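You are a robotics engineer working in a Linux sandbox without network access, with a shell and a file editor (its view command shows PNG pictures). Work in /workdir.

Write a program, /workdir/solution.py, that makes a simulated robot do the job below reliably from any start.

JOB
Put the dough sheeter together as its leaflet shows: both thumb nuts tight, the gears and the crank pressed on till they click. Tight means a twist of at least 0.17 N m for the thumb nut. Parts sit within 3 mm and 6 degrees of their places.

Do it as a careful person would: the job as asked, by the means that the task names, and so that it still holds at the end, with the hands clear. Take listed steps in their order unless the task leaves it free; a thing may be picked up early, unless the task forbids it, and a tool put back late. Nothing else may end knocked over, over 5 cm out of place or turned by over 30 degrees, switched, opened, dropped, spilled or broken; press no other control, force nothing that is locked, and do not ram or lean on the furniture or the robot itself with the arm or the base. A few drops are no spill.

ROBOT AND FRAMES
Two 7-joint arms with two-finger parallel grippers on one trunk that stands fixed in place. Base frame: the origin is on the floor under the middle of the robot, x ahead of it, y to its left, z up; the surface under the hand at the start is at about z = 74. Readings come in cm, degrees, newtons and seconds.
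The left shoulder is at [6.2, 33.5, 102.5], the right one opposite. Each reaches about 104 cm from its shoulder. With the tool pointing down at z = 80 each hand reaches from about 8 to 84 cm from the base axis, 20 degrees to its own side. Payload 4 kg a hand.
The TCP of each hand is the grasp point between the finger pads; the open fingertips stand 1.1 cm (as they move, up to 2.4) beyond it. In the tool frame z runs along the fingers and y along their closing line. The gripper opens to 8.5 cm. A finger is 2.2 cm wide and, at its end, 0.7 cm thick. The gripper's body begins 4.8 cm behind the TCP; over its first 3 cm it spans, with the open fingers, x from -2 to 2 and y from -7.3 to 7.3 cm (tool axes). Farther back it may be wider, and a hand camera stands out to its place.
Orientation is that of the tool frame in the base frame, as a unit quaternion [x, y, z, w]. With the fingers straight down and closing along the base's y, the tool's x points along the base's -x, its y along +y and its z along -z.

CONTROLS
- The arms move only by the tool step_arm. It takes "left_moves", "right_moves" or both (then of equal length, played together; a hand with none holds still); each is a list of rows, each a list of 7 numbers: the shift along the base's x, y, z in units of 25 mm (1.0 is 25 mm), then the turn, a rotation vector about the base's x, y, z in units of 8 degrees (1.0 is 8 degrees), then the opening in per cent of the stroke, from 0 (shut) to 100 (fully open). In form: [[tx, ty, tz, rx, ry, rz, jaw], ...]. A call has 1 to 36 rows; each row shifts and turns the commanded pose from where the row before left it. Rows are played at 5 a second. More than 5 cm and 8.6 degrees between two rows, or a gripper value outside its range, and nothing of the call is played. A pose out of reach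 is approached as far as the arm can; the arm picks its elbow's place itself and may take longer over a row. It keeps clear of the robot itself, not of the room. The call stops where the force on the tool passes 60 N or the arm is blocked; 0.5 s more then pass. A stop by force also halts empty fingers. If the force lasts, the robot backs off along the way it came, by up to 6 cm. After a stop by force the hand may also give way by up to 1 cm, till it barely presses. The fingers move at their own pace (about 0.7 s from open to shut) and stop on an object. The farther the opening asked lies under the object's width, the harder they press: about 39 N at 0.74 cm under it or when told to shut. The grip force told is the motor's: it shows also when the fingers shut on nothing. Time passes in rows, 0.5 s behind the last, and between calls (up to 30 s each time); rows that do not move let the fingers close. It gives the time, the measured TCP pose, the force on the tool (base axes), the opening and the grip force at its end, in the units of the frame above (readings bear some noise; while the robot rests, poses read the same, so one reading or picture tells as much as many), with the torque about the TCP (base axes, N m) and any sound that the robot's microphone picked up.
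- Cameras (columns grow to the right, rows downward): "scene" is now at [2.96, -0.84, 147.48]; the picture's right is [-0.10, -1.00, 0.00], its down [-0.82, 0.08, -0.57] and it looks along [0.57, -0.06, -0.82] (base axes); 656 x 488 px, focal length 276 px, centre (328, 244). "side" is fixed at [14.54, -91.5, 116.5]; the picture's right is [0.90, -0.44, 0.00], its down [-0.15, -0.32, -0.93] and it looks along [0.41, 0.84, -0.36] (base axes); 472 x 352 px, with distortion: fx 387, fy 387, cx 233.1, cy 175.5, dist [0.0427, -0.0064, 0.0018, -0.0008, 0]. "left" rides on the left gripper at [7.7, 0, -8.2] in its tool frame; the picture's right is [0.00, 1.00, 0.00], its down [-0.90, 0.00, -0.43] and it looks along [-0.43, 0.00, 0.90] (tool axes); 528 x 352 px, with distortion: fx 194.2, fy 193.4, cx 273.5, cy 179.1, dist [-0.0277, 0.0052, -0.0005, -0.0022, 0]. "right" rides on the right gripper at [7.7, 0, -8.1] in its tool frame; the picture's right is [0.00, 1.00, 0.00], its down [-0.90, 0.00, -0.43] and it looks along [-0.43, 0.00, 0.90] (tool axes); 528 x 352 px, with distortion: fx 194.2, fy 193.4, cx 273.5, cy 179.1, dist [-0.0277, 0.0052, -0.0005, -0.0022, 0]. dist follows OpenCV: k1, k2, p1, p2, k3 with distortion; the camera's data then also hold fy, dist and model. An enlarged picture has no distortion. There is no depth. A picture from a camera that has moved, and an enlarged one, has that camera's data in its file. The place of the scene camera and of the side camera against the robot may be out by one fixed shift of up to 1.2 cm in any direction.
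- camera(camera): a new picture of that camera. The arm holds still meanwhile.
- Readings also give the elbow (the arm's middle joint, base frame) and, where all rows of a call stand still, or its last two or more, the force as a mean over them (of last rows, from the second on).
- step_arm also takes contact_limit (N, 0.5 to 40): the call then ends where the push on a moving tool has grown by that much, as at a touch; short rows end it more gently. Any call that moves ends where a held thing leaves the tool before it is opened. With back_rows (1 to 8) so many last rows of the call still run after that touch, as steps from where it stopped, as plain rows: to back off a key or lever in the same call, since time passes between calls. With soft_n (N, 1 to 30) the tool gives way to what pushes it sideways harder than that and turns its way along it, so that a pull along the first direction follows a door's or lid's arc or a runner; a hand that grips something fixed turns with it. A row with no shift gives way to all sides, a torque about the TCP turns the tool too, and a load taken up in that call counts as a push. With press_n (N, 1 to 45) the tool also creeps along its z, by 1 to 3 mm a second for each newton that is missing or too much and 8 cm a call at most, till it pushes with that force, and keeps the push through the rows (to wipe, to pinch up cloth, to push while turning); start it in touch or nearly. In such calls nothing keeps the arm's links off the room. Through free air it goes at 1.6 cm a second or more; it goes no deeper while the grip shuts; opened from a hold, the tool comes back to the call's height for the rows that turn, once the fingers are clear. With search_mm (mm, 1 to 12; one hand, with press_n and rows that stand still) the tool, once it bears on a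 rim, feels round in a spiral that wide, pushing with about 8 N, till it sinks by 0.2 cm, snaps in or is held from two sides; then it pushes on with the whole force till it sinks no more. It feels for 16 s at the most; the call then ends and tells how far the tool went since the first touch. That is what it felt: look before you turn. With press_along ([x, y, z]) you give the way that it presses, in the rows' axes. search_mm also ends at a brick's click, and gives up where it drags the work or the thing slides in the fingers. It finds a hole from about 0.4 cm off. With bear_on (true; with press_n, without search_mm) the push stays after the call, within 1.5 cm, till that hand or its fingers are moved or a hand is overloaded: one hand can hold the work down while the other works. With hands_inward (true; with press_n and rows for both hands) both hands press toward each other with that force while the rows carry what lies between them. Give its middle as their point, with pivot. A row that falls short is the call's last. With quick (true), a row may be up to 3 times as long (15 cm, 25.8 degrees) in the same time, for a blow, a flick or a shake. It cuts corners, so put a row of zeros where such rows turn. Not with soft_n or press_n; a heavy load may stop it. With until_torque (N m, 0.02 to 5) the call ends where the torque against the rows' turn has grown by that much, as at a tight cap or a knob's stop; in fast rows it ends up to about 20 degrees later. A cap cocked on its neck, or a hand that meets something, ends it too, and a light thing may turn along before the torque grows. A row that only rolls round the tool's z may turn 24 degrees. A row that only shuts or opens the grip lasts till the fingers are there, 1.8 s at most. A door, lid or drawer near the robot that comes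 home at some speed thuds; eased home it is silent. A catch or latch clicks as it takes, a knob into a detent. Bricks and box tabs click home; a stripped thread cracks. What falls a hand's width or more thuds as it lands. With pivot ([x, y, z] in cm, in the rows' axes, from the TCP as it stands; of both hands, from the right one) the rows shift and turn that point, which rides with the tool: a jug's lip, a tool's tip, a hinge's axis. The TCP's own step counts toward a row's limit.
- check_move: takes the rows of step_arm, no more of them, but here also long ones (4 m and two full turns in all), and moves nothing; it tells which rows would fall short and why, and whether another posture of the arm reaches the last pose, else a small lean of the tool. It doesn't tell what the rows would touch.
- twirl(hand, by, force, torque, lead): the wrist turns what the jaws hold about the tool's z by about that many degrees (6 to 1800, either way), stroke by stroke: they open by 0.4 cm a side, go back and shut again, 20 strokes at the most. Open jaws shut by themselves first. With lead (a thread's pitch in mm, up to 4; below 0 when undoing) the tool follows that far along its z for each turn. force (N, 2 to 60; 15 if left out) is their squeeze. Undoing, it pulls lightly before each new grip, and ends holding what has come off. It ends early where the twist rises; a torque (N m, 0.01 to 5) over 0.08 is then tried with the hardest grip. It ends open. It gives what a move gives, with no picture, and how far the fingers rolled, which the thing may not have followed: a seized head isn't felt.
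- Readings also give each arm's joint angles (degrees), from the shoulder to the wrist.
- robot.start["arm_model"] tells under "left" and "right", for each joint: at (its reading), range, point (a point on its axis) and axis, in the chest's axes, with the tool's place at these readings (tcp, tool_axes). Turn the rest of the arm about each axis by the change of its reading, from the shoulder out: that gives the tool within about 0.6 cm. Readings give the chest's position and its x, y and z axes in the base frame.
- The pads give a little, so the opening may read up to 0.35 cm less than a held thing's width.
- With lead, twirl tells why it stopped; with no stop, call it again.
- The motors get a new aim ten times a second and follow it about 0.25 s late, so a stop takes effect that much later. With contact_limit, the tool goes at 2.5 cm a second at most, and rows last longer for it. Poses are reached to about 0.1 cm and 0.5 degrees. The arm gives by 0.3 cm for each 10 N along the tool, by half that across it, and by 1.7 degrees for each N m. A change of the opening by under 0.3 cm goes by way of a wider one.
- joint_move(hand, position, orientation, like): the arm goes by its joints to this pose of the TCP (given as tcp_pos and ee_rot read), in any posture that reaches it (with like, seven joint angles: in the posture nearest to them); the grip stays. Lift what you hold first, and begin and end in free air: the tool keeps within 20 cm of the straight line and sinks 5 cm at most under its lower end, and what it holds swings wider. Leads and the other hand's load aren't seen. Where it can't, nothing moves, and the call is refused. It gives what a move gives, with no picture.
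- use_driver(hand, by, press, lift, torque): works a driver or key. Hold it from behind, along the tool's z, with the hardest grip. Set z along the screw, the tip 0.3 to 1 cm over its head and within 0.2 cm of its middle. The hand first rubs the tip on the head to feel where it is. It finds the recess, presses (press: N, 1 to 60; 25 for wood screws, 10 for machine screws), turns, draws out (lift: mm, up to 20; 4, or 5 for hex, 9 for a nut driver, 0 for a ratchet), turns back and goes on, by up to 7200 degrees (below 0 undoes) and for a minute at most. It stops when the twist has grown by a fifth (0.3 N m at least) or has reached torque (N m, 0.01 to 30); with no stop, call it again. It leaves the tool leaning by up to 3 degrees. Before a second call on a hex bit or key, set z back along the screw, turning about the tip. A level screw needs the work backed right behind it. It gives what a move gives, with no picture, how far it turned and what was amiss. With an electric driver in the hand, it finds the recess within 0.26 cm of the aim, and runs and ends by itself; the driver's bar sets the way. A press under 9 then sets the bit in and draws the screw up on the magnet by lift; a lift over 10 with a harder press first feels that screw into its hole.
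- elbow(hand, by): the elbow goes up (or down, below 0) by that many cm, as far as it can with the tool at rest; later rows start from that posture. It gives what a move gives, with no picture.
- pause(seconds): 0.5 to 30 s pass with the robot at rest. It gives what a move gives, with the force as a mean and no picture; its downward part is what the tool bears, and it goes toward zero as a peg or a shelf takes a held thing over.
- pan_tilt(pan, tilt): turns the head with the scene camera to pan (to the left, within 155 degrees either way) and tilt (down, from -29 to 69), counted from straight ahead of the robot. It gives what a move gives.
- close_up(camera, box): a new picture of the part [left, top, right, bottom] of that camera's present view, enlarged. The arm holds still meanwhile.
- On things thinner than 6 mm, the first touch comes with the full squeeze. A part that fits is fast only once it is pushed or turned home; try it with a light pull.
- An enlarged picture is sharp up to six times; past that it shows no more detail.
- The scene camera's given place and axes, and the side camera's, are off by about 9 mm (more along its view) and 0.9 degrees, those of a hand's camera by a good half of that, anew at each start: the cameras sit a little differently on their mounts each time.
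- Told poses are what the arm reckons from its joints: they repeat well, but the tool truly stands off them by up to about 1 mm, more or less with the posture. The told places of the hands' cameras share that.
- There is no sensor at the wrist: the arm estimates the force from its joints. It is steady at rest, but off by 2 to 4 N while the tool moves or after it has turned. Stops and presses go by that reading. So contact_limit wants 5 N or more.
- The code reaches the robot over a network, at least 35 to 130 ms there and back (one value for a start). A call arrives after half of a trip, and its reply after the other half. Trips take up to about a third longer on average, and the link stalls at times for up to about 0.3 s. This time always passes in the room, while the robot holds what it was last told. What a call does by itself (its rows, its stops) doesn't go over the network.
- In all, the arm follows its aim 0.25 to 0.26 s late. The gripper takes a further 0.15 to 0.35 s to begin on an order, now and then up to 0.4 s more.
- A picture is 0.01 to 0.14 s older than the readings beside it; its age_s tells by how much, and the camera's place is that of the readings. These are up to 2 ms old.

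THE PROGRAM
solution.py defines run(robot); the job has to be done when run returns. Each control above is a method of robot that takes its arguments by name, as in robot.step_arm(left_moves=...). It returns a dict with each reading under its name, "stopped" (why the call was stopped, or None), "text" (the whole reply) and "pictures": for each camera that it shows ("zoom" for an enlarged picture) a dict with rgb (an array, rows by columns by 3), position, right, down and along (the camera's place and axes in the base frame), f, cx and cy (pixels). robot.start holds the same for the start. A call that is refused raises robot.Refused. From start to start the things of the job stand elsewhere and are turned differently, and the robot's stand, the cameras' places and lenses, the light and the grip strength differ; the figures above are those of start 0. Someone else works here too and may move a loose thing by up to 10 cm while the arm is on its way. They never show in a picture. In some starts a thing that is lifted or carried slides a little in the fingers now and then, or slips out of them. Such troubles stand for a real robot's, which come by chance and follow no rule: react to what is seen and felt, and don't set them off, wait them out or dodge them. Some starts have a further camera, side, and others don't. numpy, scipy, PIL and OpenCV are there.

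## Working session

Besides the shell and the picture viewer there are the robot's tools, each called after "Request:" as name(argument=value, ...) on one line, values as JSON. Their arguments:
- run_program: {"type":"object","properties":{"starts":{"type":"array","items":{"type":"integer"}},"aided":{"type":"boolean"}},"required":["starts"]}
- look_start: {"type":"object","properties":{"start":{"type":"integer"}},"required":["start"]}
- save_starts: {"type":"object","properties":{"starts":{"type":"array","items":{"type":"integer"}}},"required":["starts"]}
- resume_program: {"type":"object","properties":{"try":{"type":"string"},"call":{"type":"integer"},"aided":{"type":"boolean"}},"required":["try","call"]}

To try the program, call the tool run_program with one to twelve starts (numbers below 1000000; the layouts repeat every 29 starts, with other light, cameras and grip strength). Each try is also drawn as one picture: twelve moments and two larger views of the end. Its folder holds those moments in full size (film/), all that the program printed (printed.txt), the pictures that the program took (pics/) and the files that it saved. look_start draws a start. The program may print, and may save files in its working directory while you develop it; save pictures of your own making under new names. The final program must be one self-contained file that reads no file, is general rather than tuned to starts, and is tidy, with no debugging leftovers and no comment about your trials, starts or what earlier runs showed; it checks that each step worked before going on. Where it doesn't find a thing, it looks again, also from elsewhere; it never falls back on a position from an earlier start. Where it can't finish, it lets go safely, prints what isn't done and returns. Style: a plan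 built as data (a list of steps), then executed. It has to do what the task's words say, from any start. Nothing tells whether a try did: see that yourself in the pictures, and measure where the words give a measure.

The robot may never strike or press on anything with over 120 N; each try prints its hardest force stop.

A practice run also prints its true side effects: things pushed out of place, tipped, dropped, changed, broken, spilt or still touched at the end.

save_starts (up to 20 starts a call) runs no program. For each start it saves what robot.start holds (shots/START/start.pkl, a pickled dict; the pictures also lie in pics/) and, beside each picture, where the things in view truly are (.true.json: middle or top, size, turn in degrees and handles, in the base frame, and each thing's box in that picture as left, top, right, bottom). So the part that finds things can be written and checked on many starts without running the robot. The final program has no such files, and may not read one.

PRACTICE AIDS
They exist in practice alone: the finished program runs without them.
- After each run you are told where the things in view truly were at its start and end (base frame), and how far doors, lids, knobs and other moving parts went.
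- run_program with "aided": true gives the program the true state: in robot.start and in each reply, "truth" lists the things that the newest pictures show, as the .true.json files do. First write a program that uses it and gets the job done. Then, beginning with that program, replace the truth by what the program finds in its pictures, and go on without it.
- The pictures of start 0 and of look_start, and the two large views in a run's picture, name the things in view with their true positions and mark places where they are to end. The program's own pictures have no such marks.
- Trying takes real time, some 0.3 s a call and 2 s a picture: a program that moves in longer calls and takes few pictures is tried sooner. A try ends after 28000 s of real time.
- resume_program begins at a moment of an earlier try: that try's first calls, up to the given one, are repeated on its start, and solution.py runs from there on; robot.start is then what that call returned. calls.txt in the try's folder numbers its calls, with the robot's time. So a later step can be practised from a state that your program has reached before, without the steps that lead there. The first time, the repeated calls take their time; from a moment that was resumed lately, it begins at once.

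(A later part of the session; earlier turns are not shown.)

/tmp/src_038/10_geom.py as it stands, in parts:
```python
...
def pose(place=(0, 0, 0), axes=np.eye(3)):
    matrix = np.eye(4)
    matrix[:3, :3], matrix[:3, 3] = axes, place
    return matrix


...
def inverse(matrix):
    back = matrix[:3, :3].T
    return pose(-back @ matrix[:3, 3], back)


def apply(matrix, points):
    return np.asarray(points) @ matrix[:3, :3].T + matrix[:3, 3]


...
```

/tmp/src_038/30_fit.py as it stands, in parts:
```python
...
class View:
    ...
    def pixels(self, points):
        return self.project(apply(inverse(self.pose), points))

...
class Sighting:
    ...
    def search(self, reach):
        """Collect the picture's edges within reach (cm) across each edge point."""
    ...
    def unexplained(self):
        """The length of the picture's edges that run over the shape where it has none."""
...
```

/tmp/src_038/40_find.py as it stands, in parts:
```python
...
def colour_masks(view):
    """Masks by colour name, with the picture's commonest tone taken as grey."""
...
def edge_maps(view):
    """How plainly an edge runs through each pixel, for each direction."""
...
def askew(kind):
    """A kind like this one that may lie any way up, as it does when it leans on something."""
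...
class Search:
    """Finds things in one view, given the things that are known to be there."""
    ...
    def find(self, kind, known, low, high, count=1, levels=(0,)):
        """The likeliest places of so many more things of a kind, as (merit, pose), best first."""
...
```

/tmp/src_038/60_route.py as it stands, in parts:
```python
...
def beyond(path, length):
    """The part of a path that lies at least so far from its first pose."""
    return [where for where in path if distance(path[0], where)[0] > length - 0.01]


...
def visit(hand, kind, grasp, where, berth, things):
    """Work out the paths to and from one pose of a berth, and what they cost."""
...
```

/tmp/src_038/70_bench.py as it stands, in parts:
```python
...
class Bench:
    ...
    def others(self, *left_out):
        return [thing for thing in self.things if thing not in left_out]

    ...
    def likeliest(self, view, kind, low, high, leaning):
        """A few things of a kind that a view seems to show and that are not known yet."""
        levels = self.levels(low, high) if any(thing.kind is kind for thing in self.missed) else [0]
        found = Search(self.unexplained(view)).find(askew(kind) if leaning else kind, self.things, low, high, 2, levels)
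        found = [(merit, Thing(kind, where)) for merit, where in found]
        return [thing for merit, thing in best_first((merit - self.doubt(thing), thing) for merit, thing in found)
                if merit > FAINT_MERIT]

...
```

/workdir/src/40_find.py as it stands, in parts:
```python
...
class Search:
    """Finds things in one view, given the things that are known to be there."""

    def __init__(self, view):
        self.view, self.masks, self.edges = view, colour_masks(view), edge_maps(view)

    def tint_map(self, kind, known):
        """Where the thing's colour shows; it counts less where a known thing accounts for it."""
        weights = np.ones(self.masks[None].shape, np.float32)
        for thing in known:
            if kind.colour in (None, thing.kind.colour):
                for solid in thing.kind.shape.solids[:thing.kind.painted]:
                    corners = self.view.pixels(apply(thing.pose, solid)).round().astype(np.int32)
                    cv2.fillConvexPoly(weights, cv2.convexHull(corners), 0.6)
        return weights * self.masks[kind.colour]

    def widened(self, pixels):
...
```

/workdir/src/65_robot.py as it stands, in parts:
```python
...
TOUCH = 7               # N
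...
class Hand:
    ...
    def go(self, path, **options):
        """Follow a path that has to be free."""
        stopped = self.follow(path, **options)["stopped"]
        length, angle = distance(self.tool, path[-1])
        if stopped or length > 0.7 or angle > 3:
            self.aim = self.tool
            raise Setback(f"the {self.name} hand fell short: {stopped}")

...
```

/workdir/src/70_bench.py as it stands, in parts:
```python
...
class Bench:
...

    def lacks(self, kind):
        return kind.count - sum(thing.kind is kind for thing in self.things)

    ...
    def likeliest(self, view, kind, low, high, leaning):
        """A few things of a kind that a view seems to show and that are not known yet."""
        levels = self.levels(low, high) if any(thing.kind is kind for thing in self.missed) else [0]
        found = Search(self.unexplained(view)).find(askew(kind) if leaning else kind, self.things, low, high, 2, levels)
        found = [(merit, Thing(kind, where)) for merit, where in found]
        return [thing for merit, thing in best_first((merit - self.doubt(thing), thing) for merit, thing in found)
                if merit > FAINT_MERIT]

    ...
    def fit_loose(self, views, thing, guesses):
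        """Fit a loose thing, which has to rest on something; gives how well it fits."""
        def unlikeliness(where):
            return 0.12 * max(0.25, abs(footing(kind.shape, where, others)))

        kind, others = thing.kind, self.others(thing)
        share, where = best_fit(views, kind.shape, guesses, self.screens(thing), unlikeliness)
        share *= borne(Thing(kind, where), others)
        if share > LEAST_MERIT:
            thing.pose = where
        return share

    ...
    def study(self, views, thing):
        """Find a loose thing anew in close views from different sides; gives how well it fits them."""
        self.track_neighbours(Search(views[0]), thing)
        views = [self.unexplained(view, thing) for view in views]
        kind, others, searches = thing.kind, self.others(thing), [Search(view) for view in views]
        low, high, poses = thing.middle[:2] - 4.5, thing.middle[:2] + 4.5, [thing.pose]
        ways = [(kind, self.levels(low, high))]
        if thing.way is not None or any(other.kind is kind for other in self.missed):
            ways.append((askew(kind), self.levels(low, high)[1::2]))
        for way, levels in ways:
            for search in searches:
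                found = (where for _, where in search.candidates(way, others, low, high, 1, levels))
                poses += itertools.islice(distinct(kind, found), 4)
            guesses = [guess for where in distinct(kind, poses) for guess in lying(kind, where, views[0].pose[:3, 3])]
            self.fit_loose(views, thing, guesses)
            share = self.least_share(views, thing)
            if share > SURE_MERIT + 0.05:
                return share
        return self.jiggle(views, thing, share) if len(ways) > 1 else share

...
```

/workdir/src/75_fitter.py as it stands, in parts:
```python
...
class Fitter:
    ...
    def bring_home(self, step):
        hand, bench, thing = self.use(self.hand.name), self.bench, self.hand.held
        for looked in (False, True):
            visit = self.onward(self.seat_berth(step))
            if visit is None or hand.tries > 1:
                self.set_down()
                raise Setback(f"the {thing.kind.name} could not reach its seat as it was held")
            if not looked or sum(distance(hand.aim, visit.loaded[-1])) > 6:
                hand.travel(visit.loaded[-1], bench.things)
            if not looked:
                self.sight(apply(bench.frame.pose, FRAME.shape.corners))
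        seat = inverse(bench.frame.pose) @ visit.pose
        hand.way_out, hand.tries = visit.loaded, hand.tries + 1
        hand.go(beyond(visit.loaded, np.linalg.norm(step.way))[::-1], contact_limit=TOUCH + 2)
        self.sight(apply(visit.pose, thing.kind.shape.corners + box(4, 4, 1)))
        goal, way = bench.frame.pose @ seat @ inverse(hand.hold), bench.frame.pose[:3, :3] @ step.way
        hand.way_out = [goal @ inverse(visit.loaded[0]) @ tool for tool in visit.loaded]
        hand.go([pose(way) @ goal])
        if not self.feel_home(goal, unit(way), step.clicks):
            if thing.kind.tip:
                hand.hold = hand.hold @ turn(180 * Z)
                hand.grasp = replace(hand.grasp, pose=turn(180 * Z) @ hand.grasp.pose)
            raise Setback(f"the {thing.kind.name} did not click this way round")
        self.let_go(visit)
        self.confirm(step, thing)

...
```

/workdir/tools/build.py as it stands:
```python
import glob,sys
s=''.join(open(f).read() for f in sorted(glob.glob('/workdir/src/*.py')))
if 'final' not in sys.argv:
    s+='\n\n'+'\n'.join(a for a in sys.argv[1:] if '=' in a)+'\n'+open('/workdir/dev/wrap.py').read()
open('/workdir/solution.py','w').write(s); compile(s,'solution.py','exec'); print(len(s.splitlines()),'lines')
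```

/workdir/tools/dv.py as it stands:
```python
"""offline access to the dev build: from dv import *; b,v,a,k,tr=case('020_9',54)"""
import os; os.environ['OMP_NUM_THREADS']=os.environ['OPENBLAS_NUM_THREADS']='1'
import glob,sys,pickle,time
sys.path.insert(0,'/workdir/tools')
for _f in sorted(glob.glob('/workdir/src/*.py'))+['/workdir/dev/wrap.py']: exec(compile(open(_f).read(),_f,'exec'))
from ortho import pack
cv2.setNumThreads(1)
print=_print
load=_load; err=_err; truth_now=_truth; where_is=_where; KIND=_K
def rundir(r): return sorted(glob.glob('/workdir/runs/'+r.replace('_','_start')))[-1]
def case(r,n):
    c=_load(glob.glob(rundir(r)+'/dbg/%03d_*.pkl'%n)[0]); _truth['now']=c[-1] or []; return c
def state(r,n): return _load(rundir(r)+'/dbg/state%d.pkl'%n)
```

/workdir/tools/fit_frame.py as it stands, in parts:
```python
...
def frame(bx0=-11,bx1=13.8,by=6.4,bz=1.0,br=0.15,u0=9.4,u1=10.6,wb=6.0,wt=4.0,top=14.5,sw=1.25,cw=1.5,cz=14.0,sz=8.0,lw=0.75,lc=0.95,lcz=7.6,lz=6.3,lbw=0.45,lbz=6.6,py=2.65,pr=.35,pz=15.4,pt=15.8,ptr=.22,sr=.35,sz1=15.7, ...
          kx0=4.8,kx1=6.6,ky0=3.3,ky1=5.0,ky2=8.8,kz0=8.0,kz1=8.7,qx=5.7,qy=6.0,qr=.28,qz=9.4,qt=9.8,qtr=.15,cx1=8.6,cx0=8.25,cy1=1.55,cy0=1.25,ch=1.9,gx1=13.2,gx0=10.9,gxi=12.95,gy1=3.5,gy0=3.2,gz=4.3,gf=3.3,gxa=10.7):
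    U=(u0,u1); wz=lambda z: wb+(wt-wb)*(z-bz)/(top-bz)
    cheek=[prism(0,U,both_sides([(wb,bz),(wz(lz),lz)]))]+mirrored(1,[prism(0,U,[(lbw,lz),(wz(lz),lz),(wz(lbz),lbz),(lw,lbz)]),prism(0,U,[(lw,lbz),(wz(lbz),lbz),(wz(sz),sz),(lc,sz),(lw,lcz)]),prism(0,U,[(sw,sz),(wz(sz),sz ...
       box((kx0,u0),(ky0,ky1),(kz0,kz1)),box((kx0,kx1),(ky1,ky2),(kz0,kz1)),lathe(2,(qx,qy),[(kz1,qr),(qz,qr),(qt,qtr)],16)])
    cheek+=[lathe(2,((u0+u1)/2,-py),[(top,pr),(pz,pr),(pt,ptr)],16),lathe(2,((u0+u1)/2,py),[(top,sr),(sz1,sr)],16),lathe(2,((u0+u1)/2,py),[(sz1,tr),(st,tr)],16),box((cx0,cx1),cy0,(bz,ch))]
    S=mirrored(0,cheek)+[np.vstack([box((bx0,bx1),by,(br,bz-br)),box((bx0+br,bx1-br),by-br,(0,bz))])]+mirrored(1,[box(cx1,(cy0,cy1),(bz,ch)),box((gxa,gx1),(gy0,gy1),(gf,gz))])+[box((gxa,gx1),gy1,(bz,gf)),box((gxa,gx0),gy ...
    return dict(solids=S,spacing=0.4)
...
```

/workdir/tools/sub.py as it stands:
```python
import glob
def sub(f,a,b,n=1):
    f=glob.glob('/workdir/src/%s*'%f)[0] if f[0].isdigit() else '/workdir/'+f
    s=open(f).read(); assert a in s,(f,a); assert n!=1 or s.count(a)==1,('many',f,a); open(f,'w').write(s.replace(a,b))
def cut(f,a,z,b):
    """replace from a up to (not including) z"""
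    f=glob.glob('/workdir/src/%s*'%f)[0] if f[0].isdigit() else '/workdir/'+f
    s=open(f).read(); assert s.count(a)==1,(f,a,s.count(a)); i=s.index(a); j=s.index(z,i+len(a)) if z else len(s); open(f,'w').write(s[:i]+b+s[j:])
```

```bash
cd /workdir && for s in 66 8; do grep -A400 "slipped" runs/039_start$s/log.txt | grep "likeliest\|study" | sed 's/ d\[[^]]*\]//' | cut -c1-170 | head -14; echo; done; ls runs/02[6-9]*/dbg/*likeliest.pkl runs/041*/dbg/*likeliest.pkl | wc -l; df -h /workdir | tail -1
```

```text
 285.8   #24 likeliest gear guard [ 58.66 -33.84  81.93] ERR [5.26 8.56 5.23] tilt 105
 324.1   #25 study gear guard 0.29/(0.34/91 0.37/75) [ 54.98 -41.36  77.19] yaw 83.2 up [-0.93  0.27  0.27] low -0.10 ERR [1.58 1.04 0.49] tilt 105 19.1s
 416.1   #39 likeliest gear guard [ 53.46 -42.14  75.47] ERR [ 0.06  0.26 -1.23] tilt 105
 427.9   #40 study gear guard 0.40/(0.50/111 0.47/93) [ 53.38 -42.45  76.73] yaw 83.8 up [-0.93 -0.27 -0.26] low 0.02 ERR [-0.02 -0.05  0.03] tilt 105 21.0s

 295.8   #25 likeliest gear guard [ 59.56 -33.57  82.68] ERR [8.66 1.23 6.68] tilt 102 [ 58.18 -37.5   81.75] ERR [ 7.28 -2.7   5.75] tilt 102
 333.3   #26 study gear guard 0.03/(0.06/44 0.04/81) [ 59.56 -33.57  82.68] yaw -91.8 up [-0.09  0.3   0.95] low 1.85 ERR [8.66 1.23 6.68] tilt 102 21.1s
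 360.6   #27 study gear guard 0.03/(0.07/41 0.04/42) [ 58.18 -37.5   81.75] yaw -103.9 up [0.58 0.11 0.8 ] low 1.91 ERR [ 7.28 -2.7   5.75] tilt 102 30.4s
 442.8   #39 likeliest gear guard [ 50.58 -34.52  74.51] ERR [-0.32  0.28 -1.49] tilt 102
 459.3   #40 study gear guard 0.54/(0.58/104 0.59/104) [ 51.01 -34.69  75.99] yaw -2.0 up [-0.97 -0.04 -0.22] low 0.02 ERR [ 0.11  0.11 -0.01] tilt 102 3.8s

1027
/dev/vda        252G   34G   48G  42% /
```

```bash
cd /workdir && cat > /tmp/e23.py <<'EOF'
import sys; sys.path.insert(0,'/workdir/tools')
from sub import *
sub('40', '''    """Finds things in one view, given the things that are known to be there."""

    def __init__(self, view):
        self.view, self.masks, self.edges = view, colour_masks(view), edge_maps(view)
''', '''    """Finds things in one view, given those that are known to be there; a fallen one may well lie on a rack."""

    def __init__(self, view, fallen=False):
        self.view, self.fallen, self.masks, self.edges = view, fallen, colour_masks(view), edge_maps(view)
''')
sub('40', '''            if kind.colour in (None, thing.kind.colour):
                for solid in thing.kind.shape.solids[:thing.kind.painted]:
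                    corners = self.view.pixels(apply(thing.pose, solid)).round().astype(np.int32)
                    cv2.fillConvexPoly(weights, cv2.convexHull(corners), 0.6)
''', '''            if kind.colour in (None, thing.kind.colour):
                weight = 0.9 if self.fallen and thing.seat is None and not thing.loose else 0.6
                for solid in thing.kind.shape.solids[:thing.kind.painted]:
                    corners = self.view.pixels(apply(thing.pose, solid)).round().astype(np.int32)
                    cv2.fillConvexPoly(weights, cv2.convexHull(corners), weight)
''')
sub('70', '''    def lacks(self, kind):''', '''    def went_missing(self, kind):
        return any(thing.kind is kind for thing in self.missed)

    def lacks(self, kind):''')
sub('70', '''        levels = self.levels(low, high) if any(thing.kind is kind for thing in self.missed) else [0]
        found = Search(self.unexplained(view)).find(askew(kind) if leaning else kind, self.things, low, high, 2, levels)
''', '''        search = Search(self.unexplained(view), self.went_missing(kind))
        levels = self.levels(low, high) if search.fallen else [0]
        found = search.find(askew(kind) if leaning else kind, self.things, low, high, 2, levels)
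''')
sub('70', '''        kind, others, searches = thing.kind, self.others(thing), [Search(view) for view in views]
''', '''        kind, others = thing.kind, self.others(thing)
        searches = [Search(view, self.went_missing(kind)) for view in views]
''')
sub('70', '''any(other.kind is kind for other in self.missed):
            ways''', '''self.went_missing(kind):
            ways''')
EOF
python3 /tmp/e23.py; cat > /tmp/t21.py <<'EOF'
import sys; sys.path.insert(0,'/workdir/tools')
from dv import *
import random
fs=sorted(glob.glob('/workdir/runs/02[6-9]*/dbg/*likeliest.pkl')+glob.glob('/workdir/runs/041*/dbg/*likeliest.pkl')); random.seed(1); random.shuffle(fs)
init=Search.__init__; n=0; res=[0,0]; t0=time.time(); seen={}
for f in fs[int(sys.argv[1])::2]:
    if time.time()-t0>330: break
    try: b,v,a,k,tr=load(f)
    except Exception as e: continue
    kind,low,high=a[:3]
    if kind.colour not in (None,'yellow') or (len(a)>3 and a[3]) or not b.went_missing(kind): continue
    known=[t.middle for t in b.things if t.kind is kind]
    c=[np.array(t['centre']) for t in tr or [] if t['name']==kind.name and all(np.linalg.norm(np.array(t['centre'])-m)>1.5 for m in known) and (np.array(t['centre'][:2])>low).all() and (np.array(t['centre'][:2])<high).all()]
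    key=(f.split('/')[3],kind.name); seen[key]=seen.get(key,0)+bool(c)
    if not c or seen[key]>2: continue
    out=[]
    for fl in (False,True):
        Search.__init__=lambda s,v,fallen=False: init(s,v,fl)
        r=b.likeliest(v,kind,low,high,False); out.append([bool(min(np.linalg.norm(t.middle-x) for x in c)<4) for t in r])
    n+=1
    for i in (0,1): res[i]+=any(out[i])
    if out[0]!=out[1]: print(key,f[-17:-14],out,flush=True)
print(n,res)
EOF
(python3 /tmp/t21.py 0 & python3 /tmp/t21.py 1; wait)
```

```text
('029_start61', 'bearing block') 038 [[], [False]]
('029_start61', 'bearing block') 301 [[], [False]]
('029_start60', 'bearing block') 035 [[True], [True, True]]
('041_start73', 'brass gear') 201 [[], [True]]
('028_start57', 'bearing block') 036 [[True], [True, True]]
9 [3, 3]
('028_start56', 'feed shelf') 059 [[True], [True, False]]
9 [3, 4]
```

```bash
cd /workdir && awk '$1>=1180 && $1<=1330' runs/041_start74/log.txt | sed 's/ d\[[^]]*\]//' | grep -v "track_frame" | cut -c1-200 | tail -22; python3 tools/build.py
```

```text
1238.0   #130 settle black gear 0.61/22 [ 58.6  -30.9   74.66] yaw -133.8 up [ 1.  0. -0.] low 0.06 ERR [ 0.   -0.    0.06] tilt 0 0.0s
1248.7   pick black gear True w 4.21 0.1s
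1254.0   #131 track_hold black gear 0.70/20  ERR [ 0.01 -0.05 -0.06] tilt 90 0.5s
1260.4   #133 track_hold black gear 0.63/20  ERR [-0.01 -0.17  0.02] tilt 90 0.6s
1264.8     c520 step_arm right {'contact_limit': 7} [63.82, -11.24, 86.35] F [0.4, -5.9, 0.2] T [0.15, -0.04, -0.38] w 4.21  snap 
1264.8   feel_home tool-goal in frame [-0.05  0.04  0.04] rot [-0.1  -0.3  -0.21] 0.0s
1268.3   #136 seat_miss black gear 0.52/20 [0.07 0.23] ERR [-0.02 -0.11 -0.  ] tilt 90 0.2s
1268.3 STEP 19 call 523 real 1776 cpu 245: stand the gear guard in its pocket
1268.3   route gear guard right cost 3.9 w 3.0 tilts [15, 15] open [4.5, 4.5]  0.1s
1280.1   #137 study gear guard 0.64/(0.65/41 0.66/29) [ 60.06 -36.02  80.25] yaw 0.3 up [0. 0. 1.] low 0.05 ERR [-0.04 -0.02  0.05] tilt 0 2.5s
1280.1   route gear guard right cost 3.9 w 3.0 tilts [15, 15] open [4.5, 4.5]  0.1s
1288.0   #138 settle gear guard 0.78/41 [ 60.09 -36.06  80.26] yaw 0.2 up [0. 0. 1.] low 0.06 ERR [-0.01 -0.06  0.06] tilt 0 0.1s
1298.2   pick gear guard True w 3.00 0.1s
1303.9   #139 track_hold gear guard 0.56/39  ERR [ 0.04 -0.05 -0.03] tilt 2 0.8s
1307.8     c540 step_arm right {'contact_limit': 9} [63.74, -10.78, 106.13] F [0.1, 0.6, -0.7] T [-0.11, 0.15, 0.11] w 3.0 stopped in row 4 (right hand): the force on the tool changed by as much as wa
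1307.8 Setback (stand the gear guard in its pocket): the right hand fell short: stopped in row 4 (right hand): the force on the tool changed by as much as was asked; the commanded pose now lies on the
1309.4   #141 track_hold gear guard 0.68/38  ERR [-0.05 -0.04 -0.04] tilt 2 0.6s
1313.5   #143 track_hold gear guard 0.64/38  ERR [ 0.03 -0.04  0.08] tilt 1 0.7s
1324.2   feel_home tool-goal in frame [0.02 0.06 0.05] rot [-0.07 -0.   -0.11] 0.0s
1327.5   #146 seat_miss gear guard 0.63/34 [0.01 0.44] ERR [-0.02  0.02  0.01] tilt 0 0.1s
1327.5 STEP 20 call 551 real 1833 cpu 252: press the crank on the steel roller
1327.5   route crank right cost 1.1 w 2.0 tilts [0, 0] open [3.5, 3.5]  0.1s
2707 lines
```

```bash
cd /workdir && cat > /tmp/e24.py <<'EOF'
import sys; sys.path.insert(0,'/workdir/tools')
from sub import *
sub('75', '''        seat = inverse(bench.frame.pose) @ visit.pose
        hand.way_out, hand.tries = visit.loaded, hand.tries + 1
        hand.go(beyond(visit.loaded, np.linalg.norm(step.way))[::-1], contact_limit=TOUCH + 2)
''', '''        seat, allowance = inverse(bench.frame.pose) @ visit.pose, (visit.pose - visit.loaded[0] @ hand.hold)[:3, 3]
        hand.way_out, hand.tries = [pose(allowance) @ tool for tool in visit.loaded], hand.tries + 1
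        hand.go(beyond(hand.way_out, np.linalg.norm(step.way))[::-1], contact_limit=TOUCH + 2)
''')
EOF
python3 /tmp/e24.py; python3 tools/build.py
```

```text
2707 lines
```

Request:
run_program(starts=[77,78,79,80,86,87,95,96], aided=true)

```text
start 77: the program ran to its end; ended at 1240 s after 494 calls; force stops 0; side effects: none; picture: runs/042_start77/film.png
truly, at the start (base frame, cm): sheeter frame middle [50.9, -6.5, 82.9], turned 98.0 degrees; roller scraper middle [41.3, 39.1, 75.8], turned 46.0 degrees; steel roller middle [47.6, 15.5, 76.5], turned -90.0 degrees; blue roller middle [46.3, 22.5, 76.5], turned -90.0 degrees; bearing block middle [24.7, 5.0, 75.8], turned 164.0 degrees; bearing cap middle [31.8, 8.5, 76.7], turned -90.0 degrees; feed shelf middle [41.1, -32.8, 75.0], turned 180.0 degrees; bearing block middle [33.9, -12.0, 75.8], turned -41.0 degrees; bearing cap middle [28.5, -8.7, 76.2], turned -161.0 degrees; feed shelf middle [35.9, -45.4, 75.0], turned 164.0 degrees; tie bar middle [25.5, 26.1, 75.1], turned -86.0 degrees; gear guard middle [65.5, -29.1, 80.2], turned -13.0 degrees; thumb nut middle [26.0, -23.7, 74.9], turned -29.0 degrees; thumb nut middle [35.4, -24.5, 74.9], turned -85.0 degrees; brass gear middle [56.6, -22.6, 76.5], turned 180.0 degrees; black gear middle [56.6, -27.4, 76.5], turned 180.0 degrees
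truly, at the end (base frame, cm): sheeter frame middle [50.9, -6.5, 82.9], turned 98.0 degrees; roller scraper middle [51.1, -7.8, 77.2], turned -82.0 degrees; steel roller middle [50.7, -5.8, 81.2], turned -172.0 degrees; blue roller middle [50.9, -7.0, 85.5], turned 8.0 degrees; bearing block middle [52.3, -17.5, 84.0], turned -82.0 degrees; bearing cap middle [52.3, -17.4, 88.5], turned -82.0 degrees; feed shelf middle [45.2, -8.6, 83.6], turned -82.0 degrees; bearing block middle [49.8, 2.0, 84.0], turned 97.0 degrees; bearing cap middle [49.8, 2.0, 88.5], turned 98.0 degrees; feed shelf middle [57.0, -7.0, 83.6], turned 98.0 degrees; tie bar middle [48.4, -8.1, 90.4], turned -82.0 degrees; gear guard middle [49.5, 4.3, 84.2], turned 98.0 degrees; thumb nut middle [49.7, -17.8, 91.0], turned -54.0 degrees; thumb nut middle [47.1, 1.6, 91.0], turned -101.0 degrees; black gear middle [49.5, 3.8, 85.5], turned 8.0 degrees; crank handle middle [48.9, 8.3, 78.7], turned 7.0 degrees
ALL DONE step 21 sim 1240 real 1583 cpu 194

start 78: the program ran to its end; ended at 1472 s after 566 calls; force stops 0; side effects: none; picture: runs/042_start78/film.png
truly, at the start (base frame, cm): sheeter frame middle [63.9, 4.4, 82.9], turned -82.0 degrees; roller scraper middle [50.1, 45.6, 75.8], turned -157.0 degrees; steel roller middle [62.5, 25.5, 76.5], turned -90.0 degrees; blue roller middle [61.3, 32.5, 76.5], turned -90.0 degrees; bearing block middle [49.6, 6.4, 75.8], turned 128.0 degrees; bearing cap middle [43.2, 28.5, 76.2], turned -151.0 degrees; feed shelf middle [55.4, -19.9, 75.0], turned 75.0 degrees; bearing block middle [49.8, -5.6, 75.8], turned 111.0 degrees; bearing cap middle [40.5, 10.6, 76.2], turned -35.0 degrees; feed shelf middle [51.8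, -36.3, 75.0], turned -172.0 degrees; tie bar middle [71.6, 39.4, 75.1], turned 3.0 degrees; gear guard middle [45.0, -19.0, 80.2], turned 77.0 degrees; thumb nut middle [46.6, -1.0, 74.9], turned 77.0 degrees; thumb nut middle [40.7, 2.3, 74.9], turned -161.0 degrees; brass gear middle [71.6, -12.6, 76.5], turned -180.0 degrees; black gear middle [71.6, -17.4, 76.5], turned -180.0 degrees
truly, at the end (base frame, cm): sheeter frame middle [63.0, 4.4, 82.9], turned -81.0 degrees; roller scraper middle [62.8, 5.5, 77.2], turned 99.0 degrees; steel roller middle [63.2, 3.6, 81.2], turned 9.0 degrees; blue roller middle [63.0, 4.8, 85.5], turned -171.0 degrees; bearing block middle [64.3, -4.2, 84.0], turned -81.0 degrees; bearing cap middle [64.3, -4.1, 88.5], turned 98.0 degrees; feed shelf middle [56.9, 4.6, 83.6], turned 99.0 degrees; bearing block middle [61.3, 15.3, 84.0], turned -81.0 degrees; bearing cap middle [61.3, 15.3, 88.5], turned -81.0 degrees; feed shelf middle [68.7, 6.4, 83.6], turned 99.0 degrees; tie bar middle [65.5, 5.9, 90.4], turned -81.0 degrees; gear guard middle [64.7, -6.4, 84.2], turned -81.0 degrees; thumb nut middle [67.0, -3.7, 91.0], turned 56.0 degrees; thumb nut middle [64.0, 15.6, 91.0], turned 177.0 degrees; brass gear middle [64.6, -6.0, 81.2], turned -171.0 degrees; black gear middle [64.6, -5.9, 85.5], turned -171.0 degrees
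ALL DONE step 21 sim 1472 real 1796 cpu 206

start 79: the program ran to its end; ended at 1248 s after 515 calls; force stops 0; side effects: none; picture: runs/042_start79/film.png
truly, at the start (base frame, cm): sheeter frame middle [51.4, 12.3, 82.9], turned -99.0 degrees; roller scraper middle [35.4, 45.1, 75.8], turned 11.0 degrees; steel roller middle [47.5, 30.5, 76.5], turned -90.0 degrees; blue roller middle [46.3, 37.5, 76.5], turned -90.0 degrees; bearing block middle [36.5, -7.9, 75.8], turned 33.0 degrees; bearing cap middle [28.4, 36.7, 76.2], turned 152.0 degrees; feed shelf middle [32.3, -16.4, 75.0], turned 2.0 degrees; bearing block middle [35.7, -2.1, 75.8], turned 2.0 degrees; bearing cap middle [30.1, 4.2, 76.2], turned 3.0 degrees; feed shelf middle [39.2, -32.5, 75.0], turned 172.0 degrees; tie bar middle [56.4, 51.1, 75.1], turned 33.0 degrees; gear guard middle [66.9, -18.6, 80.2], turned 49.0 degrees; thumb nut middle [47.5, -14.1, 74.9], turned -135.0 degrees; thumb nut middle [48.5, -6.0, 74.9], turned 99.0 degrees; brass gear middle [56.6, -7.6, 76.5], turned -180.0 degrees; black gear middle [56.6, -12.4, 76.5], turned -180.0 degrees
truly, at the end (base frame, cm): sheeter frame middle [51.4, 12.3, 82.9], turned -99.0 degrees; roller scraper middle [51.6, 13.5, 77.2], turned -99.0 degrees; steel roller middle [51.2, 11.5, 81.2], turned -9.0 degrees; blue roller middle [51.5, 12.8, 85.5], turned 171.0 degrees; bearing block middle [50.0, 3.8, 84.0], turned 81.0 degrees; bearing cap middle [53.1, 23.2, 88.5], turned 81.0 degrees; feed shelf middle [57.4, 12.5, 83.6], turned 81.0 degrees; bearing block middle [53.1, 23.2, 84.0], turned 81.0 degrees; bearing cap middle [50.0, 3.8, 88.5], turned 81.0 degrees; feed shelf middle [45.7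, 14.4, 83.6], turned -99.0 degrees; tie bar middle [54.3, 13.1, 90.4], turned -99.0 degrees; gear guard middle [49.6, 1.6, 84.2], turned -99.0 degrees; thumb nut middle [52.7, 3.4, 91.0], turned -143.0 degrees; thumb nut middle [55.8, 22.7, 91.0], turned 132.0 degrees; brass gear middle [49.7, 2.0, 81.2], turned 171.0 degrees; black gear middle [49.7, 2.0, 85.5], turned 171.0 degrees
ALL DONE step 21 sim 1248 real 1512 cpu 185

start 80: the program ran to its end; ended at 1169 s after 478 calls; force stops 0; side effects: none; picture: runs/042_start80/film.png
truly, at the start (base frame, cm): sheeter frame middle [51.8, 7.9, 82.9], turned -93.0 degrees; roller scraper middle [28.3, 45.3, 75.8], turned 110.0 degrees; steel roller middle [47.6, 30.5, 76.5], turned -90.0 degrees; blue roller middle [46.3, 37.5, 76.5], turned -90.0 degrees; bearing block middle [30.8, 33.9, 75.8], turned -32.0 degrees; bearing cap middle [34.5, 14.3, 76.3], turned 167.0 degrees; feed shelf middle [34.9, -17.9, 75.0], turned 4.0 degrees; bearing block middle [28.8, 28.7, 75.8], turned -163.0 degrees; bearing cap middle [28.3, -2.2, 76.2], turned -149.0 degrees; feed shelf middle [36.1, -30.3, 75.0], turned 7.0 degrees; tie bar middle [44.0, 47.2, 75.1], turned -151.0 degrees; gear guard middle [35.6, 0.8, 80.2], turned -149.0 degrees; thumb nut middle [25.3, 7.6, 74.9], turned -48.0 degrees; thumb nut middle [41.0, -9.8, 74.9], turned -175.0 degrees; brass gear middle [56.6, -7.6, 76.5], turned 180.0 degrees; black gear middle [56.6, -12.4, 76.5], turned 180.0 degrees
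truly, at the end (base frame, cm): sheeter frame middle [51.8, 7.9, 82.9], turned -93.0 degrees; roller scraper middle [51.8, 9.1, 77.2], turned 87.0 degrees; steel roller middle [51.7, 7.1, 81.2], turned -3.0 degrees; blue roller middle [51.9, 8.4, 85.5], turned 177.0 degrees; bearing block middle [51.3, -0.7, 84.0], turned 87.0 degrees; bearing cap middle [51.4, -0.7, 88.5], turned -94.0 degrees; feed shelf middle [57.9, 8.7, 83.6], turned 87.0 degrees; bearing block middle [52.5, 18.9, 84.0], turned 87.0 degrees; bearing cap middle [52.5, 18.9, 88.5], turned -93.0 degrees; feed shelf middle [45.9, 9.4, 83.6], turned 86.0 degrees; tie bar middle [54.7, 9.0, 90.4], turned 87.0 degrees; gear guard middle [51.2, -3.0, 84.2], turned -94.0 degrees; thumb nut middle [55.2, 18.7, 91.0], turned -35.0 degrees; thumb nut middle [54.0, -0.8, 91.0], turned -163.0 degrees; brass gear middle [51.2, -2.5, 81.2], turned 177.0 degrees; black gear middle [51.2, -2.5, 85.5], turned 177.0 degrees
ALL DONE step 21 sim 1169 real 1502 cpu 182

start 86: the program ran to its end; ended at 1367 s after 557 calls; force stops 0; side effects: none; picture: runs/042_start86/film.png
truly, at the start (base frame, cm): sheeter frame middle [52.5, 8.7, 82.9], turned -91.0 degrees; roller scraper middle [52.0, 51.3, 75.8], turned -17.0 degrees; steel roller middle [52.5, 25.5, 76.5], turned -90.0 degrees; blue roller middle [51.3, 32.5, 76.5], turned -90.0 degrees; bearing block middle [36.9, 26.6, 75.8], turned -1.0 degrees; bearing cap middle [36.7, 15.3, 76.7], turned -115.0 degrees; feed shelf middle [46.1, -21.0, 75.0], turned 1.0 degrees; bearing block middle [33.7, 33.8, 75.8], turned 14.0 degrees; bearing cap middle [31.3, -1.7, 76.2], turned 159.0 degrees; feed shelf middle [41.1, -34.2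, 75.0], turned 8.0 degrees; tie bar middle [52.7, 42.4, 75.1], turned -172.0 degrees; gear guard middle [62.8, -2.5, 74.9], turned -109.0 degrees; thumb nut middle [67.2, 7.0, 74.9], turned -169.0 degrees; thumb nut middle [40.5, -10.9, 74.9], turned 81.0 degrees; brass gear middle [61.6, -12.6, 76.5], turned -180.0 degrees; black gear middle [61.6, -17.4, 76.5], turned -180.0 degrees
truly, at the end (base frame, cm): sheeter frame middle [52.5, 8.7, 82.9], turned -91.0 degrees; roller scraper middle [52.5, 9.9, 77.2], turned -90.0 degrees; steel roller middle [52.4, 7.9, 81.2], turned 179.0 degrees; blue roller middle [52.5, 9.2, 85.5], turned 179.0 degrees; bearing block middle [52.7, 19.7, 84.0], turned 89.0 degrees; bearing cap middle [52.6, 19.6, 88.5], turned -91.0 degrees; feed shelf middle [58.5, 9.9, 83.6], turned 89.0 degrees; bearing block middle [52.4, 0.0, 84.0], turned 89.0 degrees; bearing cap middle [52.4, 0.1, 88.5], turned -91.0 degrees; feed shelf middle [46.5, 9.9, 83.6], turned 90.0 degrees; tie bar middle [55.2, 9.9, 90.4], turned 89.0 degrees; gear guard middle [52.4, -2.2, 84.2], turned -91.0 degrees; thumb nut middle [55.3, 19.6, 91.0], turned 167.0 degrees; thumb nut middle [55.1, 0.0, 91.0], turned 82.0 degrees; brass gear middle [52.3, -1.8, 81.2], turned 179.0 degrees; black gear middle [52.4, -1.7, 85.5], turned 179.0 degrees
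ALL DONE step 21 sim 1367 real 1618 cpu 226

start 87: the program ran to its end; ended at 4064 s after 1609 calls; force stops 0; side effects: sheeter bearing0 on the floor; picture: runs/042_start87/film.png
truly, at the start (base frame, cm): sheeter frame middle [54.0, -8.3, 82.9], turned -2.0 degrees; roller scraper middle [42.0, 37.3, 75.8], turned 27.0 degrees; steel roller middle [52.5, 15.5, 76.5], turned -90.0 degrees; blue roller middle [51.3, 22.5, 76.5], turned -90.0 degrees; bearing block middle [31.3, -13.9, 75.8], turned -113.0 degrees; bearing cap middle [33.7, 0.0, 76.4], turned -170.0 degrees; feed shelf middle [47.8, -30.8, 75.0], turned -10.0 degrees; bearing block middle [37.9, -19.3, 75.8], turned 143.0 degrees; bearing cap middle [29.2, 0.3, 76.2], turned 1.0 degrees; feed shelf middle [37.8, -42.8, 75.0], turned -7.0 degrees; tie bar middle [38.1, 27.7, 75.1], turned -3.0 degrees; gear guard middle [74.3, -42.7, 80.2], turned -133.0 degrees; thumb nut middle [44.3, -21.6, 74.9], turned 162.0 degrees; thumb nut middle [32.6, -28.0, 74.9], turned 17.0 degrees; brass gear middle [61.6, -22.6, 76.5], turned -180.0 degrees; black gear middle [61.6, -27.4, 76.5], turned -180.0 degrees
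truly, at the end (base frame, cm): sheeter frame middle [54.0, -8.3, 82.9], turned -2.0 degrees; roller scraper middle [42.0, 37.3, 75.8], turned 27.0 degrees; steel roller middle [52.5, 15.5, 76.5], turned -90.0 degrees; blue roller middle [51.3, 22.5, 76.5], turned -90.0 degrees; bearing block middle [8.3, -28.4, 1.8], turned -171.0 degrees; bearing cap middle [48.0, 7.8, 76.2], turned 180.0 degrees; feed shelf middle [47.8, -30.8, 75.0], turned -10.0 degrees; bearing block middle [37.9, -19.3, 75.8], turned 143.0 degrees; bearing cap middle [29.2, 0.3, 76.2], turned 1.0 degrees; feed shelf middle [37.8, -42.8, 75.0], turned -7.0 degrees; tie bar middle [38.1, 27.7, 75.1], turned -3.0 degrees; gear guard middle [74.3, -42.7, 80.2], turned -133.0 degrees; thumb nut middle [44.3, -21.6, 74.9], turned 162.0 degrees; thumb nut middle [32.6, -28.0, 74.9], turned 17.0 degrees; brass gear middle [61.6, -22.6, 76.5], turned -180.0 degrees; black gear middle [61.6, -27.4, 76.5], turned -180.0 degrees
FAILED step 1 sim 4064 real 6052 cpu 3018

start 95: the program ran to its end; ended at 1636 s after 655 calls; force stops 0; side effects: none; picture: runs/042_start95/film.png
truly, at the start (base frame, cm): sheeter frame middle [45.5, -2.3, 82.9], turned -92.0 degrees; roller scraper middle [27.9, 30.7, 75.8], turned -70.0 degrees; steel roller middle [47.5, 15.5, 76.5], turned -90.0 degrees; blue roller middle [46.3, 22.5, 76.5], turned -90.0 degrees; bearing block middle [58.4, -7.0, 75.8], turned -10.0 degrees; bearing cap middle [27.1, -11.2, 76.2], turned 70.0 degrees; feed shelf middle [33.5, -22.0, 75.0], turned -11.0 degrees; bearing block middle [25.4, -1.5, 75.8], turned 1.0 degrees; bearing cap middle [32.4, 12.3, 75.2], turned 149.0 degrees; feed shelf middle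 [35.5, -45.9, 75.0], turned -26.0 degrees; tie bar middle [43.5, 35.8, 75.1], turned 131.0 degrees; gear guard middle [60.0, -33.7, 80.7], turned -94.0 degrees; thumb nut middle [32.1, -1.7, 74.9], turned 0.0 degrees; thumb nut middle [49.1, -24.6, 74.9], turned -94.0 degrees; brass gear middle [56.6, -22.6, 76.5], turned -180.0 degrees; black gear middle [56.6, -27.4, 76.5], turned -180.0 degrees
truly, at the end (base frame, cm): sheeter frame middle [45.5, -2.3, 82.9], turned -92.0 degrees; roller scraper middle [45.5, -1.0, 77.2], turned -92.0 degrees; steel roller middle [45.5, -3.1, 81.2], turned 178.0 degrees; blue roller middle [45.5, -1.8, 85.5], turned 178.0 degrees; bearing block middle [45.8, 8.8, 84.0], turned 88.0 degrees; bearing cap middle [45.3, -10.8, 88.5], turned 88.0 degrees; feed shelf middle [51.5, -1.3, 83.6], turned 88.0 degrees; bearing block middle [45.3, -10.8, 84.0], turned -92.0 degrees; bearing cap middle [45.8, 8.7, 88.5], turned -92.0 degrees; feed shelf middle [39.5, -0.9, 83.6], turned 88.0 degrees; tie bar middle [48.3, -1.1, 90.4], turned 88.0 degrees; gear guard middle [45.2, -13.1, 84.2], turned -92.0 degrees; thumb nut middle [47.9, -10.9, 91.0], turned -59.0 degrees; thumb nut middle [48.5, 8.6, 91.0], turned -100.0 degrees; brass gear middle [45.2, -12.7, 81.2], turned 178.0 degrees; black gear middle [45.2, -12.7, 85.5], turned 178.0 degrees
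ALL DONE step 21 sim 1636 real 1950 cpu 319

start 96: the program ran to its end; ended at 1181 s after 484 calls; force stops 0; side effects: none; picture: runs/042_start96/film.png
truly, at the start (base frame, cm): sheeter frame middle [44.0, 2.8, 82.9], turned -99.0 degrees; roller scraper middle [47.1, 40.8, 75.8], turned -5.0 degrees; steel roller middle [47.5, 20.5, 76.5], turned -90.0 degrees; blue roller middle [46.3, 27.5, 76.5], turned -90.0 degrees; bearing block middle [28.5, -11.6, 75.8], turned -35.0 degrees; bearing cap middle [28.2, -3.7, 76.2], turned 15.0 degrees; feed shelf middle [42.4, -26.9, 75.0], turned -14.0 degrees; bearing block middle [25.6, -23.7, 75.8], turned 98.0 degrees; bearing cap middle [26.4, 6.3, 76.2], turned 25.0 degrees; feed shelf middle [34.9, -40.7, 75.0], turned 154.0 degrees; tie bar middle [37.4, 34.1, 75.1], turned -172.0 degrees; gear guard middle [58.3, -45.8, 80.2], turned -128.0 degrees; thumb nut middle [36.1, -14.3, 74.9], turned -25.0 degrees; thumb nut middle [45.2, -18.3, 74.9], turned -163.0 degrees; brass gear middle [56.6, -17.6, 76.5], turned -180.0 degrees; black gear middle [56.6, -22.4, 76.5], turned -180.0 degrees
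truly, at the end (base frame, cm): sheeter frame middle [44.0, 2.8, 82.9], turned -99.0 degrees; roller scraper middle [44.2, 4.0, 77.2], turned -99.0 degrees; steel roller middle [43.8, 2.1, 81.2], turned 171.0 degrees; blue roller middle [44.1, 3.3, 85.5], turned 171.0 degrees; bearing block middle [42.6, -5.7, 84.0], turned 81.0 degrees; bearing cap middle [45.7, 13.7, 88.5], turned 81.0 degrees; feed shelf middle [50.1, 3.1, 83.6], turned 81.0 degrees; bearing block middle [45.8, 13.7, 84.0], turned 81.0 degrees; bearing cap middle [42.6, -5.6, 88.5], turned 81.0 degrees; feed shelf middle [38.2, 5.0, 83.6], turned -99.0 degrees; tie bar middle [46.9, 3.6, 90.4], turned 81.0 degrees; gear guard middle [42.2, -7.9, 84.2], turned -100.0 degrees; thumb nut middle [48.4, 13.2, 91.0], turned 21.0 degrees; thumb nut middle [45.3, -6.1, 91.0], turned -174.0 degrees; brass gear middle [42.3, -7.5, 81.2], turned 171.0 degrees; black gear middle [42.3, -7.5, 85.5], turned 171.0 degrees
ALL DONE step 21 sim 1181 real 1450 cpu 187
```

```bash
cd /workdir; tools/sb 042 8; grep -A60 "STEP 1 " runs/042_start87/log.txt | sed 's/ d\[[^]]*\]//' | grep -v "track_frame" | cut -c1-230 | head -30; grep -B12 -m1 "thud" runs/042_start87/calls.txt | cut -c1-200
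```

```text
== 77
== 78
 414.5 the feed shelf slipped out of the fingers
1376.6 the gear guard stopped 0.2 cm short of its seat
== 79
== 80
== 86
 283.2 the bearing block is not between the fingers
== 87
 161.1 the bearing block slipped out of the fingers
 472.0 the bearing block is not to be seen
 871.9 the bearing block is not to be seen
1235.5 the bearing block is not to be seen
1707.0 the bearing block is not to be seen
2045.3 the bearing block is not to be seen
2375.9 the bearing block is not to be seen
2727.0 the bearing block is not to be seen
== 95
 333.8 the fingers met something on the way to the scraper
 345.9 the scraper is not where it seemed to be
== 96
  62.4 STEP 1 call 37 real 171 cpu 48: have the frame within reach
  62.4   needed_pushes [array([-8., -0., -0., -0., -0., -0.])] 11.1s
  62.4   route bearing cap left cost 1.1 w 2.0 tilts [0, 1] open [3.5, 3.5]  0.2s
 100.1   #9 study bearing cap 0.56/(0.55/46 0.57/34) [33.83  0.15 76.31] yaw 10.2 up [0.04 0.17 0.98] low -0.07 ERR [ 0.13  0.15 -0.09] tilt 10 2.8s
 100.1   route bearing cap left cost 1.8 w 2.0 tilts [0, 10] open [3.5, 3.5]  0.4s
 109.0   #10 settle bearing cap 0.69/33 [33.81  0.12 76.32] yaw 10.0 up [0.04 0.17 0.98] low -0.05 ERR [ 0.11  0.12 -0.08] tilt 10 0.1s
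 118.7   pick bearing cap True w 1.99 0.1s
 121.3   #11 track_hold bearing cap 0.64/25  ERR [ 0.02  0.09 -0.01] tilt 0 0.7s
 128.8     c53 step_arm left {'contact_limit': 7} [47.97, 8.02, 79.21] F [0.0, 0.8, -0.2] T [0.05, 0.26, -0.25] w 1.99 stopped in row 20 (left hand): the force on the tool changed by as much as was asked  
 131.7   set_down [47.99  7.99 87.2 ] 0.8s
 131.7   route bearing block left cost 0.2 w 2.0 tilts [0, 0] open [3.5, 3.5]  0.2s
 142.8   #12 study bearing block 0.50/(0.57/27 0.51/39) [ 31.33 -13.8   75.77] yaw -112.7 up [-0. -0.  1.] low -0.07 ERR [ 0.03  0.1  -0.03] tilt 0 1.8s
 142.8   route bearing block left cost 0.2 w 2.0 tilts [0, 0] open [3.5, 3.5]  0.2s
 151.1   #13 settle bearing block 0.63/30 [ 31.33 -13.82  75.78] yaw -112.6 up [-0.  0.  1.] low -0.06 ERR [ 0.03  0.08 -0.02] tilt 0 0.0s
 161.1     c69 step_arm left {} [31.28, -13.8, 98.9] F [0.8, -1.3, -1.4] T [0.06, 0.02, 0.2] w 0.0 stopped in row 11 (left hand): the held thing left the tool thud, thud 
 161.1   pick bearing block None w 0.00 0.1s
 161.1 Setback (have the frame within reach): the bearing block slipped out of the fingers
 246.0   #24 likeliest bearing block [39.35  1.78 77.56] ERR [ 1.45 21.08  1.76] tilt 0 [40.65  2.5  79.08] ERR [ 2.75 21.8   3.28] tilt 0
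 282.0   #25 study bearing block 0.03/(0.03/34 0.04/35) [39.35  1.78 77.56] yaw 82.8 up [ 0.21 -0.83  0.52] low 1.07 ERR [ 1.45 21.08  1.76] tilt 0 13.8s
 301.1   #26 study bearing block 0.03/(0.02/37 0.04/37) [40.65  2.5  79.08] yaw -33.7 up [ 0.88 -0.41  0.24] low 3.10 ERR [ 2.75 21.8   3.28] tilt 0 11.4s
 405.3   #39 likeliest bearing block [ 22.95 -29.1   75.  ] ERR [-14.95  -9.8   -0.8 ] tilt 0 [ 25.69 -31.12  77.98] ERR [-12.21 -11.82   2.18] tilt 0
 420.3   #40 study bearing block 0.02/(0.05/35 0.02/38) [ 22.95 -29.1   75.  ] yaw 34.5 up [ 1. -0.  0.] low -0.01 ERR [-14.95  -9.8   -0.8 ] tilt 0 2.5s
 430.5   #41 study bearing block 0.01/(0.01/32 0.03/34) [ 25.69 -31.12  77.98] yaw 80.1 up [ 1. -0. -0.] low 2.97 ERR [-12.21 -11.82   2.18] tilt 0 5.1s
 451.7   #44 likeliest bearing block [18.06 48.59 74.99] ERR [-19.84  67.89  -0.81] tilt 0 [18.2  56.28 75.6 ] ERR [-19.7   75.58  -0.2 ] tilt 0
 465.0   #45 study bearing block 0.01/(0.01/36 0.04/36) [18.06 48.59 74.99] yaw -103.2 up [-1. -0.  0.] low -0.02 ERR [-19.84  67.89  -0.81] tilt 0 1.3s
 472.0   #46 study bearing block 0.01/(0.04/28 0.01/36) [18.2  56.28 75.6 ] yaw 90.5 up [ 1. -0. -0.] low 0.60 ERR [-19.7   75.58  -0.2 ] tilt 0 1.3s
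 472.0 Setback (have the frame within reach): the bearing block is not to be seen
 562.5   #57 likeliest bearing block [ 64.47 -25.84  75.81] ERR [26.57 -6.54  0.01] tilt 0 [ 64.41 -21.69  76.88] ERR [26.51 -2.39  1.08] tilt 0
 598.3   #58 study bearing block 0.03/(0.07/30 0.04/27) [ 64.47 -25.84  75.81] yaw -180.0 up [-0.05 -1.    0.05] low 0.08 ERR [26.57 -6.54  0.01] tilt 0 19.8s
 624.2   #59 study bearing block 0.04/(0.05/31 0.18/29) [ 64.41 -21.69  76.88] yaw 0.1 up [ 0.05 -0.76 -0.65] low 0.42 ERR [26.51 -2.39  1.08] tilt 0 19.0s
```

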